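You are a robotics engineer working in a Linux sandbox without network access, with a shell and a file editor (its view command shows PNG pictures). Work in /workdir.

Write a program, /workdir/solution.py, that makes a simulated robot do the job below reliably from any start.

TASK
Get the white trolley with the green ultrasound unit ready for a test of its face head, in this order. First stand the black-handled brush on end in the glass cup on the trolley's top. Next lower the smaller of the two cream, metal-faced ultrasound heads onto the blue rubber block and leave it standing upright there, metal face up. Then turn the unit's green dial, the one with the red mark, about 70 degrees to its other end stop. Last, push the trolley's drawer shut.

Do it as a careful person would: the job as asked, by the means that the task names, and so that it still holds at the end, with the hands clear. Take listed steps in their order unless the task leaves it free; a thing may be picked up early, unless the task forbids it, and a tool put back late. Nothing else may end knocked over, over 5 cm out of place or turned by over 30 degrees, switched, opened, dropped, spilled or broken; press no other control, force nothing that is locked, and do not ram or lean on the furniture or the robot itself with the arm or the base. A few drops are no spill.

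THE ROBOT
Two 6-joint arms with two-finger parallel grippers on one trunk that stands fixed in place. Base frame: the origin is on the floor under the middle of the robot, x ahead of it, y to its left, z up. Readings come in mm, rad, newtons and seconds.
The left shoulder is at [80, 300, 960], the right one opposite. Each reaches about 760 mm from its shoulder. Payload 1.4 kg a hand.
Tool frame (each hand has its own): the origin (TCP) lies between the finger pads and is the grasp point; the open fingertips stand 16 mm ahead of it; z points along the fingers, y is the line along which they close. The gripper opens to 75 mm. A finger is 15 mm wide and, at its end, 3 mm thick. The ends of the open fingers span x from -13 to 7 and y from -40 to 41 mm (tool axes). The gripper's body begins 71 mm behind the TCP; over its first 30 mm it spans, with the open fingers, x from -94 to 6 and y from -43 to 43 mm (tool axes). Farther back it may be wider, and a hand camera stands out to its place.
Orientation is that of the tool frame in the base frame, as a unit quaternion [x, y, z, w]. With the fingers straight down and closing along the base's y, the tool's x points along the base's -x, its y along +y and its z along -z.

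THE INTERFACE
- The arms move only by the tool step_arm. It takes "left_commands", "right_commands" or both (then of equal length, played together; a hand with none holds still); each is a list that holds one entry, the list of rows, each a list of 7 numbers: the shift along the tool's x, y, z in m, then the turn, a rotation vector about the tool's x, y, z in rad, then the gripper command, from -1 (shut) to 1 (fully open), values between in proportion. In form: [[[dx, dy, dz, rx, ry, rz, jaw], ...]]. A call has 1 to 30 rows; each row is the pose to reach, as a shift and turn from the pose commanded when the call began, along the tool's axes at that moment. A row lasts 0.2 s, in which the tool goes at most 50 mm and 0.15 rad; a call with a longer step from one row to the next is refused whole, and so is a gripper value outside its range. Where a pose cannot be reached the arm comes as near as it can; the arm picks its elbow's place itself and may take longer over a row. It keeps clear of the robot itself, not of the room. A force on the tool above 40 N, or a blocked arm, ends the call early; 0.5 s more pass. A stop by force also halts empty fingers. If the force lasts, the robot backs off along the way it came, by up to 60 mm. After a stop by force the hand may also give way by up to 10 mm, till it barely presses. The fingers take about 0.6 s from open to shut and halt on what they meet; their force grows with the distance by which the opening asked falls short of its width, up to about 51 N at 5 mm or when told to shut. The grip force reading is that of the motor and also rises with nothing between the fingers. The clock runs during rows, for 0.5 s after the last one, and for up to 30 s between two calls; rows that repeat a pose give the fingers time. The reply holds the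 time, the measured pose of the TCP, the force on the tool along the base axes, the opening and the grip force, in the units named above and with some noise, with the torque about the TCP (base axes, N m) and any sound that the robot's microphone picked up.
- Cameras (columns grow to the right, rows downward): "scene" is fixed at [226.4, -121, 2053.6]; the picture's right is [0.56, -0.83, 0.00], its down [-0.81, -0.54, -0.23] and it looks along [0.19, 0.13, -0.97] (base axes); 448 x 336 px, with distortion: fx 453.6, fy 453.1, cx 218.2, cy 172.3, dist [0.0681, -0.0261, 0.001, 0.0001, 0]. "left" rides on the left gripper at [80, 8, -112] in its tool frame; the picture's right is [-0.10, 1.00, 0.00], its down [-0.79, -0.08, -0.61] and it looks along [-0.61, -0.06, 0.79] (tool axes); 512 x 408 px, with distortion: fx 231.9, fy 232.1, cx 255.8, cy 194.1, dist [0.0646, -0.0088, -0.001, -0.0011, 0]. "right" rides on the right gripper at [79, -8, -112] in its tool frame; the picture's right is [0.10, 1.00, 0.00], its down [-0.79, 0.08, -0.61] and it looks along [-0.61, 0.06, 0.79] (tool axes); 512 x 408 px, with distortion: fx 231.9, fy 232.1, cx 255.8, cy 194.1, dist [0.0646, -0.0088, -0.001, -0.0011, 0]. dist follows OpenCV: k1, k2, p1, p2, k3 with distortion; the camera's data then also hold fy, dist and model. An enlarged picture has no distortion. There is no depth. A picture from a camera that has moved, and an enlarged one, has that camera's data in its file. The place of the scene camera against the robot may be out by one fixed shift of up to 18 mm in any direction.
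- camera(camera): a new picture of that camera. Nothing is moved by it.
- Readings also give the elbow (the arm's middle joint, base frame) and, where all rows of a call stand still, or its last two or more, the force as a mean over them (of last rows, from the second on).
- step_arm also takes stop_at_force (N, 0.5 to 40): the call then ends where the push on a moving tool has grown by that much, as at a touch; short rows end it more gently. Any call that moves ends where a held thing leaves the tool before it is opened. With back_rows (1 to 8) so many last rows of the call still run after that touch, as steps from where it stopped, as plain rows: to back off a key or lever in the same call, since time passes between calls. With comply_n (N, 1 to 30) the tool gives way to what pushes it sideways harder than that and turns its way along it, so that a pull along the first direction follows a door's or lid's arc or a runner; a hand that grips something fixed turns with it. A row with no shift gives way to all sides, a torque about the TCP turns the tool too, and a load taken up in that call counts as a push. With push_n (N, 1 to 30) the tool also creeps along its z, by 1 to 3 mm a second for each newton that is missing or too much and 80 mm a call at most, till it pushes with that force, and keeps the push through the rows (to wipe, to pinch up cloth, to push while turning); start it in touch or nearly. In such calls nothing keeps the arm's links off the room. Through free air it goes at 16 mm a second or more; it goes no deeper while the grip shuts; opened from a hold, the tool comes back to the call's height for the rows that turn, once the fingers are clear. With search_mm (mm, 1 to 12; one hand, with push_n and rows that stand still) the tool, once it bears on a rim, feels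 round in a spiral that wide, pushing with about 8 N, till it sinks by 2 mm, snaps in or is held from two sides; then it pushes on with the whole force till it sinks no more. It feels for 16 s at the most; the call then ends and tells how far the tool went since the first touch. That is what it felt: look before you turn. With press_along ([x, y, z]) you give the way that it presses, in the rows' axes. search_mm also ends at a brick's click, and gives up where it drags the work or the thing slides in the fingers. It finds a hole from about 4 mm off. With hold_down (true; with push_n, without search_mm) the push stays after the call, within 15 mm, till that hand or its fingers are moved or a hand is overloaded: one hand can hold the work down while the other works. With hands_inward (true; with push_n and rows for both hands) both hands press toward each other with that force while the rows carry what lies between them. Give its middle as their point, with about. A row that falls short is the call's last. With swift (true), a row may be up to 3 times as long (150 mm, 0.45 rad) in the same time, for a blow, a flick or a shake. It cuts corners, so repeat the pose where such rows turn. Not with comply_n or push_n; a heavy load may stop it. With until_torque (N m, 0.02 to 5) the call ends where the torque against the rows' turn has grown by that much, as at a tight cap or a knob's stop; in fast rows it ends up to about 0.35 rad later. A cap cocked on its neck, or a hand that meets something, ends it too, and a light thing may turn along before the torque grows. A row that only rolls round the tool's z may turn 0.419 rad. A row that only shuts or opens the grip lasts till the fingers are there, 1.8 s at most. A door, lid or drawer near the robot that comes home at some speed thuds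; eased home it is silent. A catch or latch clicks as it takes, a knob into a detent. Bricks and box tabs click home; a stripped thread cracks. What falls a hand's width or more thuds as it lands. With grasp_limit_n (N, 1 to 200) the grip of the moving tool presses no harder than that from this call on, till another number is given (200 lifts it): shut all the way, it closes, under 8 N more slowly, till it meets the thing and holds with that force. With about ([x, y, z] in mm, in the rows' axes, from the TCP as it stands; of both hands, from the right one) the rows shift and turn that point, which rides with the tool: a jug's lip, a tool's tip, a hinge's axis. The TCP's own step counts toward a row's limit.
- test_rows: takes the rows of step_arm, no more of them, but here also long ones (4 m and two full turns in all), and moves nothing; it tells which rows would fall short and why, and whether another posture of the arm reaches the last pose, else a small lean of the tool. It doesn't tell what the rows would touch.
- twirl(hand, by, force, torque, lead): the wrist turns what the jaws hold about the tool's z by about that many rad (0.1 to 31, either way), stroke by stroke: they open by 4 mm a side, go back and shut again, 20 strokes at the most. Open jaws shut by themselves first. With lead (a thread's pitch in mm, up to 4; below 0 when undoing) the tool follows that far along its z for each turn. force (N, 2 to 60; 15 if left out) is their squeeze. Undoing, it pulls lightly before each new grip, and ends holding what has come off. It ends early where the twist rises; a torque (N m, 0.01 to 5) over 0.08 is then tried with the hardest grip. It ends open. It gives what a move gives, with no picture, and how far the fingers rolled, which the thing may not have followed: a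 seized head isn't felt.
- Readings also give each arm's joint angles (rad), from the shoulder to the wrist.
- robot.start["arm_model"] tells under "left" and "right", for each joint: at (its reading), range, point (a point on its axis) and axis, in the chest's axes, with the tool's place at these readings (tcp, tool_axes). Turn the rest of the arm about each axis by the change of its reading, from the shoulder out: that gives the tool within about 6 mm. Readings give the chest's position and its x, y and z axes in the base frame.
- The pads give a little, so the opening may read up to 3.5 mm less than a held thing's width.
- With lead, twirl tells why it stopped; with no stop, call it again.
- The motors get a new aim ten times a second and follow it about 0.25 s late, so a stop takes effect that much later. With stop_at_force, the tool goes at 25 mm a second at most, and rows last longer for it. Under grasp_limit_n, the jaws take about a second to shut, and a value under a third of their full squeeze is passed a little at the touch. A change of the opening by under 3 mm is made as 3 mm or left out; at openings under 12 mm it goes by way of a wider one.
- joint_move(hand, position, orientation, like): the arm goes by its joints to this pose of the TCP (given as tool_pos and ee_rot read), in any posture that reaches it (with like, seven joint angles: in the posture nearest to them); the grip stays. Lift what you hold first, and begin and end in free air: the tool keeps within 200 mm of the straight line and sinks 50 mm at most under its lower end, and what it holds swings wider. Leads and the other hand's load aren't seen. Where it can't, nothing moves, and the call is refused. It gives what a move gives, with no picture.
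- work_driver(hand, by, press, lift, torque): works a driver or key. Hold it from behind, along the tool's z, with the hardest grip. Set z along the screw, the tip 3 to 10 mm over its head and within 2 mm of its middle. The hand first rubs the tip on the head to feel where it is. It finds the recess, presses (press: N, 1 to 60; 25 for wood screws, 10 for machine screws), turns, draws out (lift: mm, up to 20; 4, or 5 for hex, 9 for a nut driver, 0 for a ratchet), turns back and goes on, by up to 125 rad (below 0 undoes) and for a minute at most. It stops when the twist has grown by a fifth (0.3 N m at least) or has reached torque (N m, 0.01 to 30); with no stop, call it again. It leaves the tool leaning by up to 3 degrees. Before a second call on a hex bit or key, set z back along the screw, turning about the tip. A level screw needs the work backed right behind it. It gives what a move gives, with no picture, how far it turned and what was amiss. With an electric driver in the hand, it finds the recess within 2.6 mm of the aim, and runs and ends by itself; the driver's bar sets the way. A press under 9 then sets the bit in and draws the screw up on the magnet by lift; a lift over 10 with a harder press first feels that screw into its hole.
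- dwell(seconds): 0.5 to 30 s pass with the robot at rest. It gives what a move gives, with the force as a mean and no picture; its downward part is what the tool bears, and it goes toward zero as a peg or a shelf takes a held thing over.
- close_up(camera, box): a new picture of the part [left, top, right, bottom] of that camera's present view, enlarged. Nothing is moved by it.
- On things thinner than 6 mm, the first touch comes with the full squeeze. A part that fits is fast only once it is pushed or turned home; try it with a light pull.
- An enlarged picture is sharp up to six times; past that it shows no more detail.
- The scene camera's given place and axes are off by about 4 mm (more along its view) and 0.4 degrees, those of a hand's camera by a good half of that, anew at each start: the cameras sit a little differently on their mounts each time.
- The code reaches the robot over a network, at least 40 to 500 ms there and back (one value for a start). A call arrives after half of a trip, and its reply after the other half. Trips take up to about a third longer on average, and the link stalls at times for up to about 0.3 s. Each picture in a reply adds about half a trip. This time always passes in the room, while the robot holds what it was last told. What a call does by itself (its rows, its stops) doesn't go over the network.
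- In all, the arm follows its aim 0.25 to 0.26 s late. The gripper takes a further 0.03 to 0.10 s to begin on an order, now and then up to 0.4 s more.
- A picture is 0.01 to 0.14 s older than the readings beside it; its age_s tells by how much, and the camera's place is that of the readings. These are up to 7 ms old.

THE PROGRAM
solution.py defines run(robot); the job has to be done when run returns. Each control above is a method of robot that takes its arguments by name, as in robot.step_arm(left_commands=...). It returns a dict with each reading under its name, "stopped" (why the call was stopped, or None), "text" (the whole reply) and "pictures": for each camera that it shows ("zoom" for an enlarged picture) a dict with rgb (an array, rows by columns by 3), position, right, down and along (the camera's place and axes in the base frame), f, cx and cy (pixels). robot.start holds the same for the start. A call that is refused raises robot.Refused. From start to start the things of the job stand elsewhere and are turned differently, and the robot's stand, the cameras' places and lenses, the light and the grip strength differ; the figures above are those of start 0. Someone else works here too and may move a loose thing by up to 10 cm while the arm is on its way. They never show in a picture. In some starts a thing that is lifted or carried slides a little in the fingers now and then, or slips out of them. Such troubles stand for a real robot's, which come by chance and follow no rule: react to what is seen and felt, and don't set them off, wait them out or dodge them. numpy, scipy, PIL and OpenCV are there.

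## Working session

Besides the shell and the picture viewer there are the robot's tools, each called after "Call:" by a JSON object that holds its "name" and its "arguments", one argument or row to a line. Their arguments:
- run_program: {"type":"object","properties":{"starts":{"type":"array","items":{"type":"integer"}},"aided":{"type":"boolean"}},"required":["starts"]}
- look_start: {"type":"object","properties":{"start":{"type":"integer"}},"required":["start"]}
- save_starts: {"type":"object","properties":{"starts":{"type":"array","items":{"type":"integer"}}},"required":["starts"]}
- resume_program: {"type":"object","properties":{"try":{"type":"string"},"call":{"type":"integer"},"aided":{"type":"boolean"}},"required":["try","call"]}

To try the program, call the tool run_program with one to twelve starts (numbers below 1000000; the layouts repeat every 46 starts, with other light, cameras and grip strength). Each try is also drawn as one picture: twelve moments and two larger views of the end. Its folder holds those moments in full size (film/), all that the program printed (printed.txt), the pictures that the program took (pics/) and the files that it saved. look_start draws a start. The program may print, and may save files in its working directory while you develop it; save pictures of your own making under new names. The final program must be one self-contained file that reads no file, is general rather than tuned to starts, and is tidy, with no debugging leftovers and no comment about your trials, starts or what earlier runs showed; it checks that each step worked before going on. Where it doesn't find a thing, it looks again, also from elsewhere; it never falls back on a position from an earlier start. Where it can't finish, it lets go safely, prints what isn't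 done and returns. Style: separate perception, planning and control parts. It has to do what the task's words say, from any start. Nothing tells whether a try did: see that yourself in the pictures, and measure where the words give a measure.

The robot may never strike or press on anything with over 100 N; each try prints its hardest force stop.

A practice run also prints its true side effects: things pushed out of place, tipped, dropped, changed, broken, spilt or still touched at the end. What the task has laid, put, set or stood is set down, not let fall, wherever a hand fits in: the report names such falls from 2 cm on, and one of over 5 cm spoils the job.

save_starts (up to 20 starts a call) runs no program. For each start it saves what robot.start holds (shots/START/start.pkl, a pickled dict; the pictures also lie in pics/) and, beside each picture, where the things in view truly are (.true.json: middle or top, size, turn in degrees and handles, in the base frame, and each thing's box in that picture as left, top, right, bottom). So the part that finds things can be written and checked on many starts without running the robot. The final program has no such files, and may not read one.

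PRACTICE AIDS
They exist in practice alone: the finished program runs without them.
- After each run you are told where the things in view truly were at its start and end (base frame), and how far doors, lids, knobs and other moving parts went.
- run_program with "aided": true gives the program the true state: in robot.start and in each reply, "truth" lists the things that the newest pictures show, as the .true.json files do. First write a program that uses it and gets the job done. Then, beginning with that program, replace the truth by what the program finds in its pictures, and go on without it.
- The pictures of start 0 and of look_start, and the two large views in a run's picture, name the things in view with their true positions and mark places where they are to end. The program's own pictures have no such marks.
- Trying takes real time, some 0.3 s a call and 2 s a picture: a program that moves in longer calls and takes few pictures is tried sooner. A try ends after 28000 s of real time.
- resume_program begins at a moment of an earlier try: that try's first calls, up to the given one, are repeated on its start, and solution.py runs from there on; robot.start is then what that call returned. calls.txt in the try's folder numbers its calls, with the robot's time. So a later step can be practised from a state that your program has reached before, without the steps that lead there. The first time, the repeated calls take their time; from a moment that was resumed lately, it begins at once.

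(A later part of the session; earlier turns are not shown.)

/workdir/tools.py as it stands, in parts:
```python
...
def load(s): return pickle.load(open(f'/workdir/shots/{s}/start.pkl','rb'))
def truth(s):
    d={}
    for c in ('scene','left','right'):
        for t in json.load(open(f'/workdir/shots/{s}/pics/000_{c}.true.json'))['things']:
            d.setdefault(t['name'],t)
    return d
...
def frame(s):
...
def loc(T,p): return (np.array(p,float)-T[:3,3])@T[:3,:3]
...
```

View /workdir/tmp/a.png

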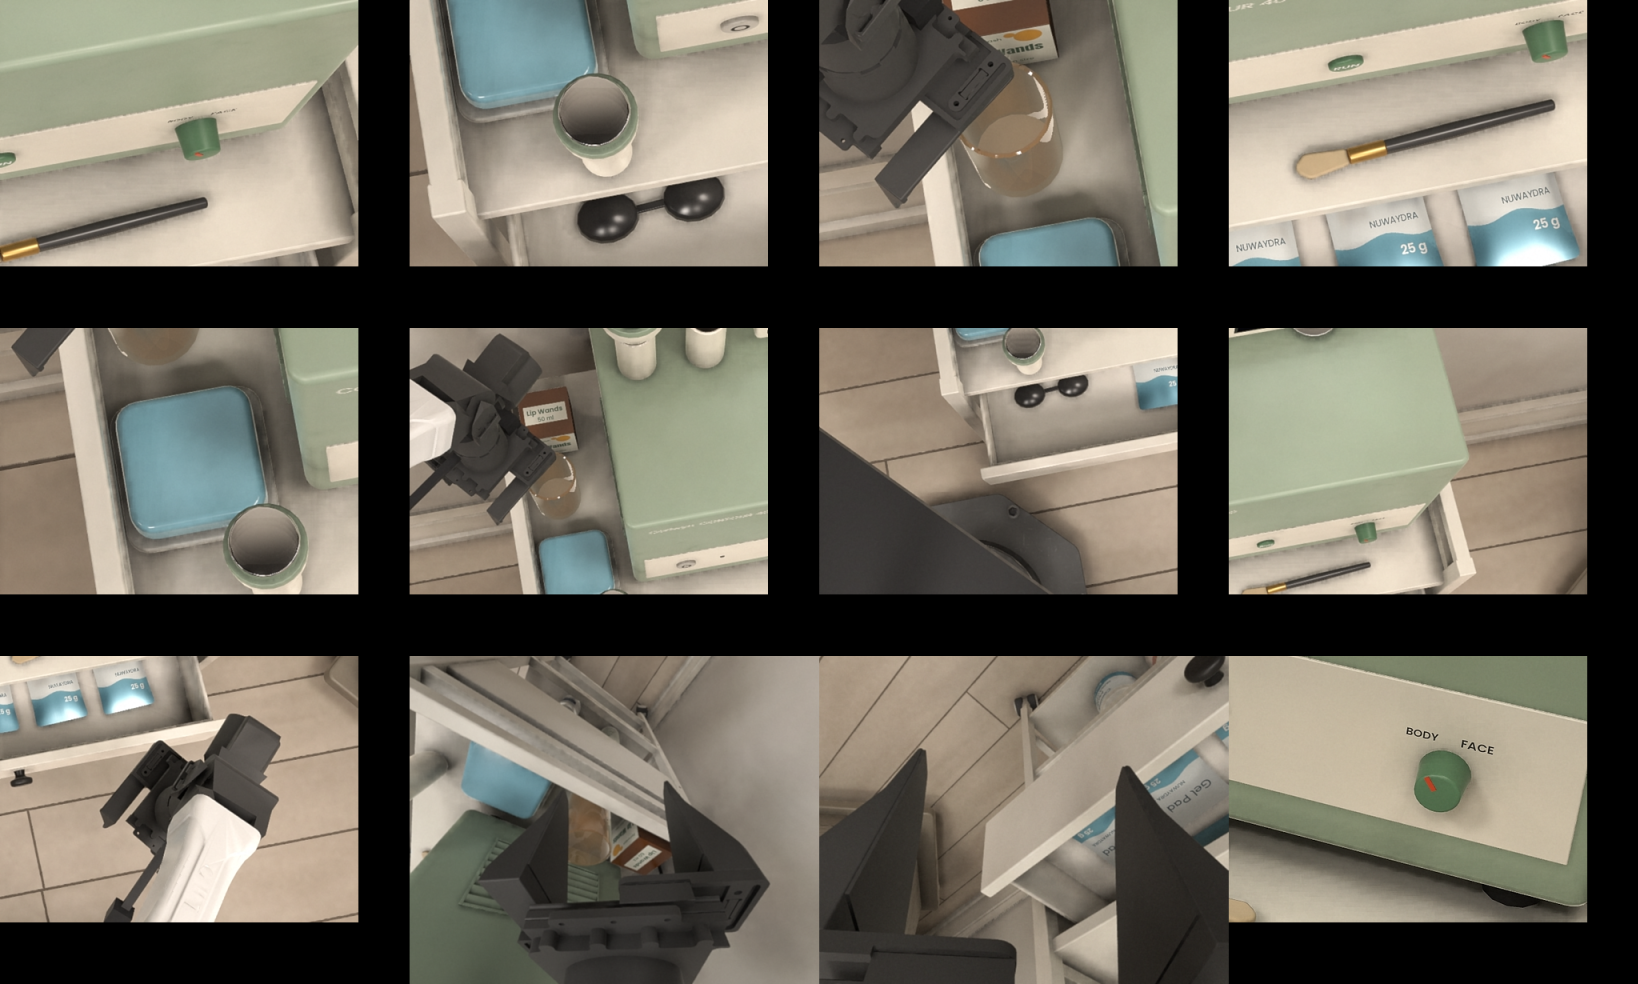

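View /workdir/tmp/b.png

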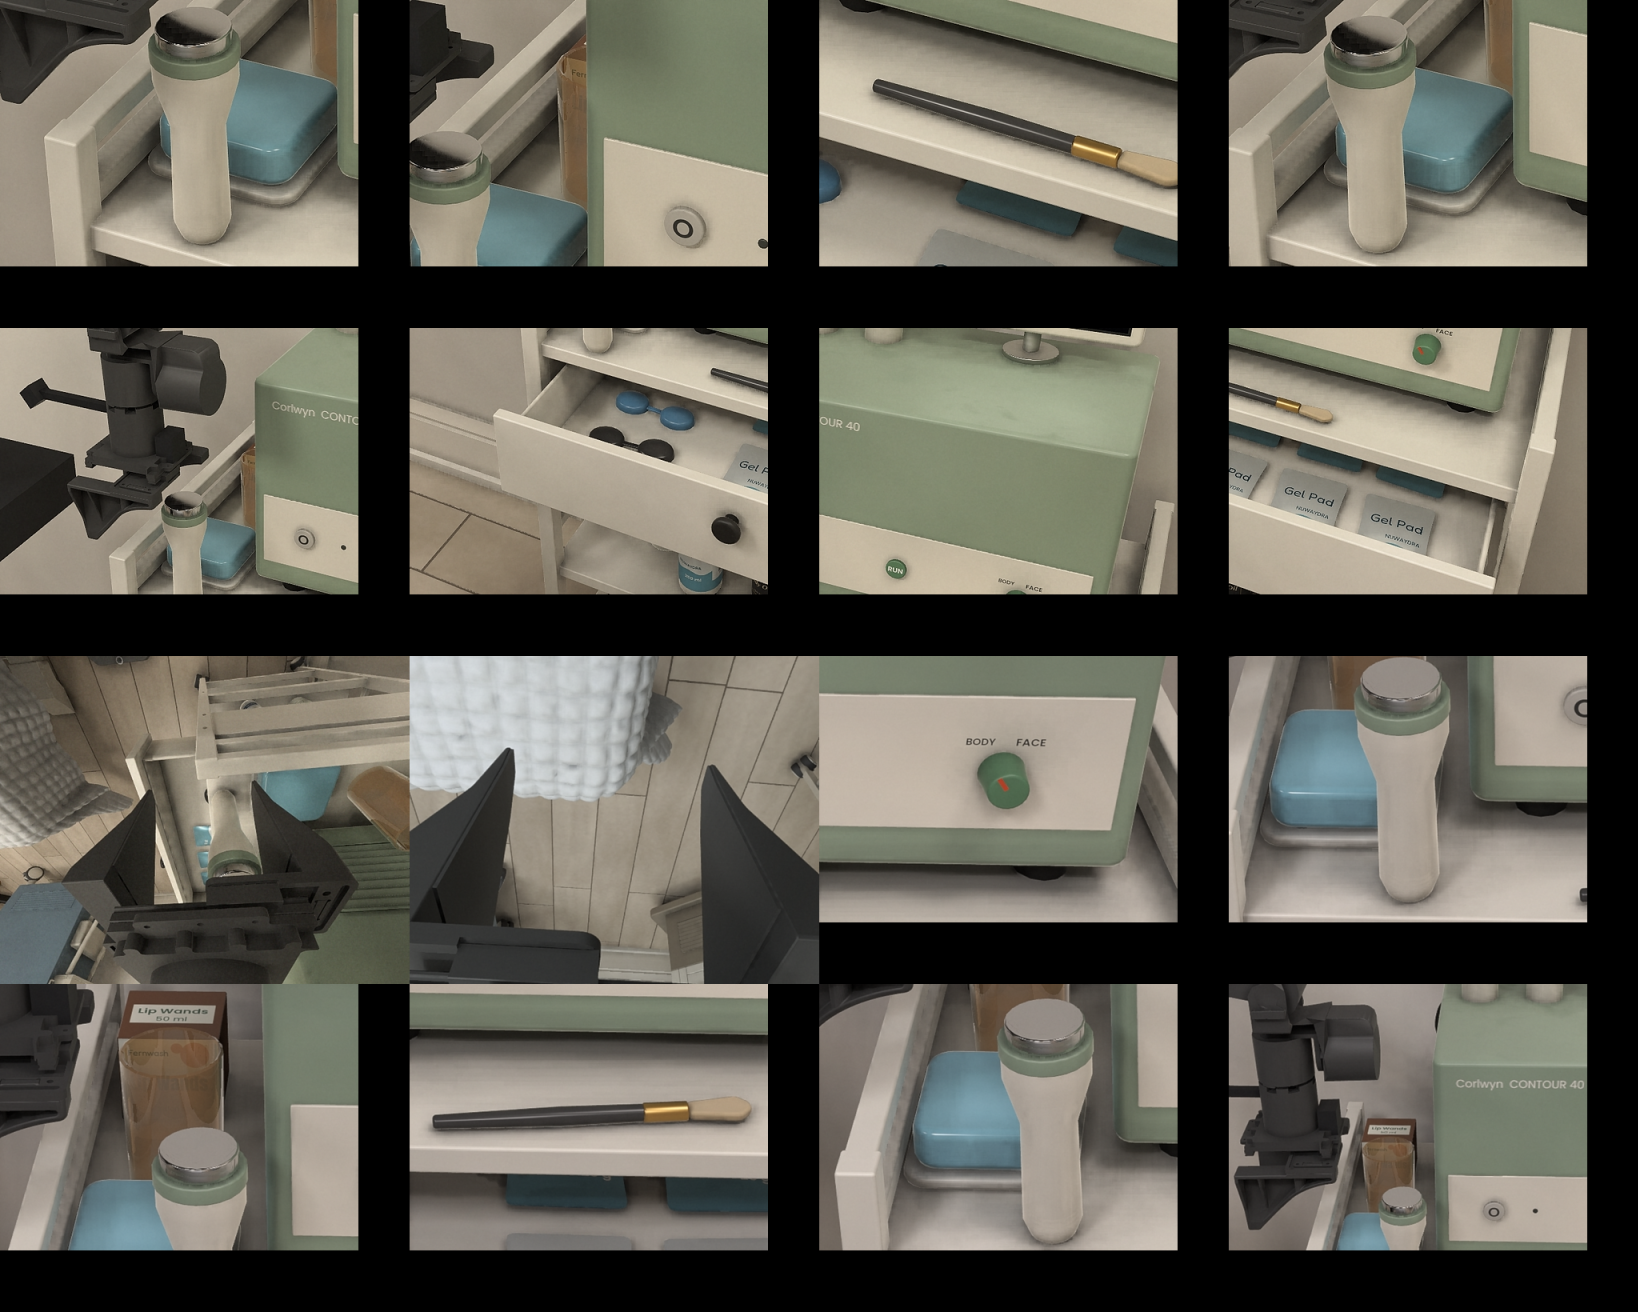

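```bash
cd /workdir; cat > t6.py <<'E'
from tools import *; from kin import *
np.set_printoptions(precision=0,suppress=True,linewidth=200)
for s in range(46):
    st=load(s); t=truth(s); F=frame(s)
    g=lambda n: loc(F,t[n]['centre'])[:2] if n in t else np.array([np.nan]*2)
    yaw=np.degrees(np.arctan2(F[1,0],F[0,0]))
    print(s,np.array(st['chest position']),F[:2,3],round(yaw),'brush',g('mask brush'),(t['mask brush']['yaw']-round(yaw)+180)%360-180 if 'mask brush' in t else None,'head',g('face ultrasound head'),'cup',g('stick cup'),'block',g('test block'),(t['test block']['yaw']-round(yaw)+45)%90-45 if 'test block' in t else None,'box',g('lip wands box'))
print(load(0).keys()); print(load(0)['pictures']['scene'].keys())
E
python t6.py; cat runs/007_start0/calls.txt | head -20; cat runs/007_start0/printed.txt | head
```

```text
0 [ -0.   0. 960.] [505. -61.] -45 brush [101.  21.] -176.0 head [-190.   10.] cup [-240.  201.] block [-230.   96.] 0.0 box [-235.  296.]
1 [  0.   0. 960.] [505. -61.] -45 brush [128.  13.] -13.0 head [-190.   10.] cup [-240.  201.] block [-230.   96.] 0.0 box [-235.  296.]
2 [ -0.  -0. 960.] [ 505. -131.] -45 brush [76. 10.] -6.0 head [-190.   11.] cup [-224.  193.] block [-230.   96.] 0.0 box [-235.  296.]
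3 [  0.  -0. 960.] [ 505. -131.] -45 brush [42. 10.] 165.0 head [-161.    7.] cup [-236.  207.] block [-230.   96.] 0.0 box [-235.  296.]
4 [  0.  -0. 960.] [505. -61.] -45 brush [97. 10.] 164.0 head [-190.   10.] cup [-240.  201.] block [-230.   96.] 0.0 box [-235.  296.]
5 [  0.  -0. 960.] [505. -61.] -45 brush [-60.   7.] 1.0 head [-190.   10.] cup [-240.  201.] block [-230.   96.] 0.0 box [-235.  296.]
6 [  0.   0. 960.] [505. -61.] -45 brush [-61.   9.] 172.0 head [-190.   10.] cup [-240.  201.] block [-230.   96.] 0.0 box [-235.  296.]
7 [  0.  -0. 960.] [505. -61.] -45 brush [22.  6.] -167.0 head [-190.   10.] cup [-240.  201.] block [-230.   96.] 0.0 box [-235.  296.]
8 [ -0.   0. 960.] [ 505. -131.] -45 brush [47. 11.] 0.0 head [-190.   11.] cup [-218.  204.] block [-230.   96.] 0.0 box [-235.  296.]
9 [  0.   0. 960.] [505. -61.] -45 brush [48. 10.] 0.0 head [-97.  12.] cup [-234.  212.] block [-226.   69.] -3.0 box [-235.  296.]
10 [ -0.  -0. 960.] [505. -61.] -45 brush [-56.  38.] -180.0 head [-190.   10.] cup [-240.  201.] block [-230.   96.] 0.0 box [-235.  296.]
11 [  0.   0. 960.] [ 505. -131.] -45 brush [41.  9.] -176.0 head [-190.   11.] cup [-250.  209.] block [-230.   96.] 0.0 box [-235.  296.]
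12 [ -0.   0. 960.] [505. -61.] -45 brush [-12.  37.] -1.0 head [-190.   10.] cup [-240.  201.] block [-230.   96.] 0.0 box [-235.  296.]
13 [ -0.   0. 960.] [ 505. -131.] -45 brush [94. 19.] 5.0 head [-130.   11.] cup [-216.  213.] block [-230.   96.] 0.0 box [-235.  296.]
14 [  0.  -0. 960.] [505. -61.] -45 brush [119.  10.] 179.0 head [-190.   10.] cup [-221.  198.] block [-230.   96.] 0.0 box [-235.  296.]
15 [  0.  -0. 960.] [600. 314.] 0 brush [ 7. 12.] -2.0 head [-216.    8.] cup [-213.  213.] block [-230.   96.] 0.0 box [-235.  296.]
16 [  0.   0. 960.] [600. 314.] 0 brush [47. 11.] 0.0 head [-190.   11.] cup [-249.  203.] block [-230.   96.] 0.0 box [-235.  296.]
17 [  0.   0. 960.] [505. -61.] -45 brush [41. 12.] 171.0 head [-190.   10.] cup [-221.  201.] block [-230.   96.] 0.0 box [-235.  296.]
18 [ -0.  -0. 960.] [ 576. -131.] -45 brush [-21.  27.] 172.0 head [-190.   11.] cup [-240.  201.] block [-230.   96.] 0.0 box [-235.  296.]
19 [ -0.   0. 960.] [650. 264.] 0 brush [47. 11.] 0.0 head [-108.   14.] cup [-240.  201.] block [-230.   96.] 0.0 box [-235.  296.]
20 [ -0.  -0. 960.] [ 505. -131.] -45 brush [104.  10.] -168.0 head [-132.   21.] cup [-240.  200.] block [-230.   96.] 0.0 box [-235.  296.]
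21 [ -0.   0. 960.] [505. -61.] -45 brush [125.   7.] 177.0 head [-179.    5.] cup [-225.  217.] block [-228.  112.] -3.0 box [-235.  296.]
22 [ -0.   0. 960.] [505. -61.] -45 brush [48. 10.] 0.0 head [-190.   10.] cup [-233.  213.] block [-230.   96.] 0.0 box [-235.  296.]
23 [  0.  -0. 960.] [505. -61.] -45 brush [-39.   5.] -4.0 head [-190.   10.] cup [-220.  195.] block [-230.   96.] 0.0 box [-235.  296.]
24 [ -0.   0. 960.] [650. 264.] 0 brush [-10.  11.] 6.0 head [-190.   11.] cup [-225.  195.] block [-230.   96.] 0.0 box [-235.  296.]
25 [ -0.   0. 960.] [505. -61.] -45 brush [-24.  16.] 4.0 head [-190.   10.] cup [-240.  201.] block [-230.   96.] 0.0 box [-235.  296.]
26 [ -0.   0. 960.] [505. -61.] -45 brush [114.  -5.] -1.0 head [-101.   15.] cup [-218.  205.] block [-230.   96.] 0.0 box [-235.  296.]
27 [ -0.  -0. 960.] [505. -61.] -45 brush [62. 17.] -14.0 head [-190.   10.] cup [-231.  207.] block [-230.   96.] 0.0 box [-235.  296.]
28 [ -0.  -0. 960.] [ 576. -131.] -45 brush [47. 11.] 0.0 head [-97.  14.] cup [-240.  201.] block [-230.   96.] 0.0 box [-235.  296.]
29 [ -0.   0. 960.] [505. -61.] -45 brush [89. -2.] 179.0 head [-245.    5.] cup [-229.  199.] block [-230.   96.] 0.0 box [-235.  296.]
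30 [  0.  -0. 960.] [505. -61.] -45 brush [-44.   3.] 176.0 head [-190.   10.] cup [-233.  195.] block [-230.   96.] 0.0 box [-235.  296.]
31 [ -0.   0. 960.] [ 576. -131.] -45 brush [132.  16.] -169.0 head [-190.   11.] cup [-242.  213.] block [-230.   96.] 0.0 box [-235.  296.]
32 [  0.   0. 960.] [505. -61.] -45 brush [170.   4.] 178.0 head [-190.   10.] cup [-240.  201.] block [-230.   96.] 0.0 box [-235.  296.]
33 [  0.  -0. 960.] [505. -61.] -45 brush [77. 26.] -175.0 head [-190.   10.] cup [-216.  202.] block [-230.   96.] 0.0 box [-235.  296.]
34 [  0.   0. 960.] [505. -61.] -45 brush [60. 14.] 165.0 head [-190.   10.] cup [-240.  201.] block [-230.   96.] 0.0 box [-235.  296.]
35 [ -0.  -0. 960.] [505. -61.] -45 brush [96.  5.] 11.0 head [-190.   10.] cup [-247.  209.] block [-230.   96.] 0.0 box [-235.  296.]
36 [  0.  -0. 960.] [ 505. -131.] -45 brush [82. 16.] 6.0 head [-131.   12.] cup [-225.  205.] block [-230.   96.] 0.0 box [-235.  296.]
37 [  0.  -0. 960.] [505. -61.] -45 brush [48. 10.] 0.0 head [-190.   10.] cup [-212.  213.] block [-230.   96.] 0.0 box [-235.  296.]
38 [ -0.  -0. 960.] [ 505. -131.] -45 brush [47. 11.] 0.0 head [-117.   21.] cup [-211.  190.] block [-230.   96.] 0.0 box [-235.  296.]
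39 [  0.  -0. 960.] [505. -61.] -45 brush [29. 25.] -178.0 head [-107.   21.] cup [-215.  200.] block [-230.   96.] 0.0 box [-235.  296.]
40 [  0.  -0. 960.] [505. -61.] -45 brush [22. 24.] -172.0 head [-190.   10.] cup [-220.  205.] block [-230.   96.] 0.0 box [-235.  296.]
41 [  0.   0. 960.] [540. -96.] -45 brush [-19.   0.] 0.0 head [-190.   11.] cup [-245.  206.] block [-230.   95.] 0.0 box [-235.  295.]
42 [  0.  -0. 960.] [505. -61.] -45 brush [-22.  17.] -177.0 head [-226.    5.] cup [-231.  208.] block [-230.   96.] 0.0 box [-235.  296.]
43 [ -0.   0. 960.] [505. -61.] -45 brush [87. 22.] 172.0 head [-122.    6.] cup [-240.  201.] block [-230.   96.] 0.0 box [-235.  296.]
44 [ -0.  -0. 960.] [540. -96.] -45 brush [114.  11.] 15.0 head [-101.   15.] cup [-240.  201.] block [-230.   95.] 0.0 box [-235.  295.]
45 [ -0.  -0. 960.] [505. -61.] -45 brush [48. 10.] 0.0 head [-122.    9.] cup [-245.  211.] block [-230.   96.] 0.0 box [-235.  296.]
dict_keys(['stopped', 'text', 'time', 'left_tool_pos', 'left_ee_rot', 'left_wrist_force', 'left_torque', 'left_grip_width', 'left_finger_force', 'left_joint angles', 'left_elbow', 'right_tool_pos', 'right_ee_rot', 'right_wrist_force', 'right_torque', 'right_grip_width', 'right_finger_force', 'right_joint angles', 'right_elbow', 'chest position', 'chest axes', 'pictures', 'arm_model'])
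dict_keys(['position', 'right', 'down', 'along', 'f', 'cx', 'cy', 'fy', 'dist', 'model', 'age_s', 'rgb'])
1 2.6 s step_arm
2 9.6 s step_arm
3 11.7 s step_arm
4 12.0 s camera
5 12.3 s close_up
6 17.8 s step_arm
7 18.0 s camera
8 18.3 s close_up
9 22.2 s step_arm
10 22.4 s camera
11 22.7 s close_up
12 25.8 s step_arm
13 26.0 s camera
14 26.3 s close_up
15 33.2 s step_arm
16 34.1 s step_arm
17 34.3 s camera
18 34.6 s close_up
19 41.6 s step_arm
20 44.8 s step_arm
```

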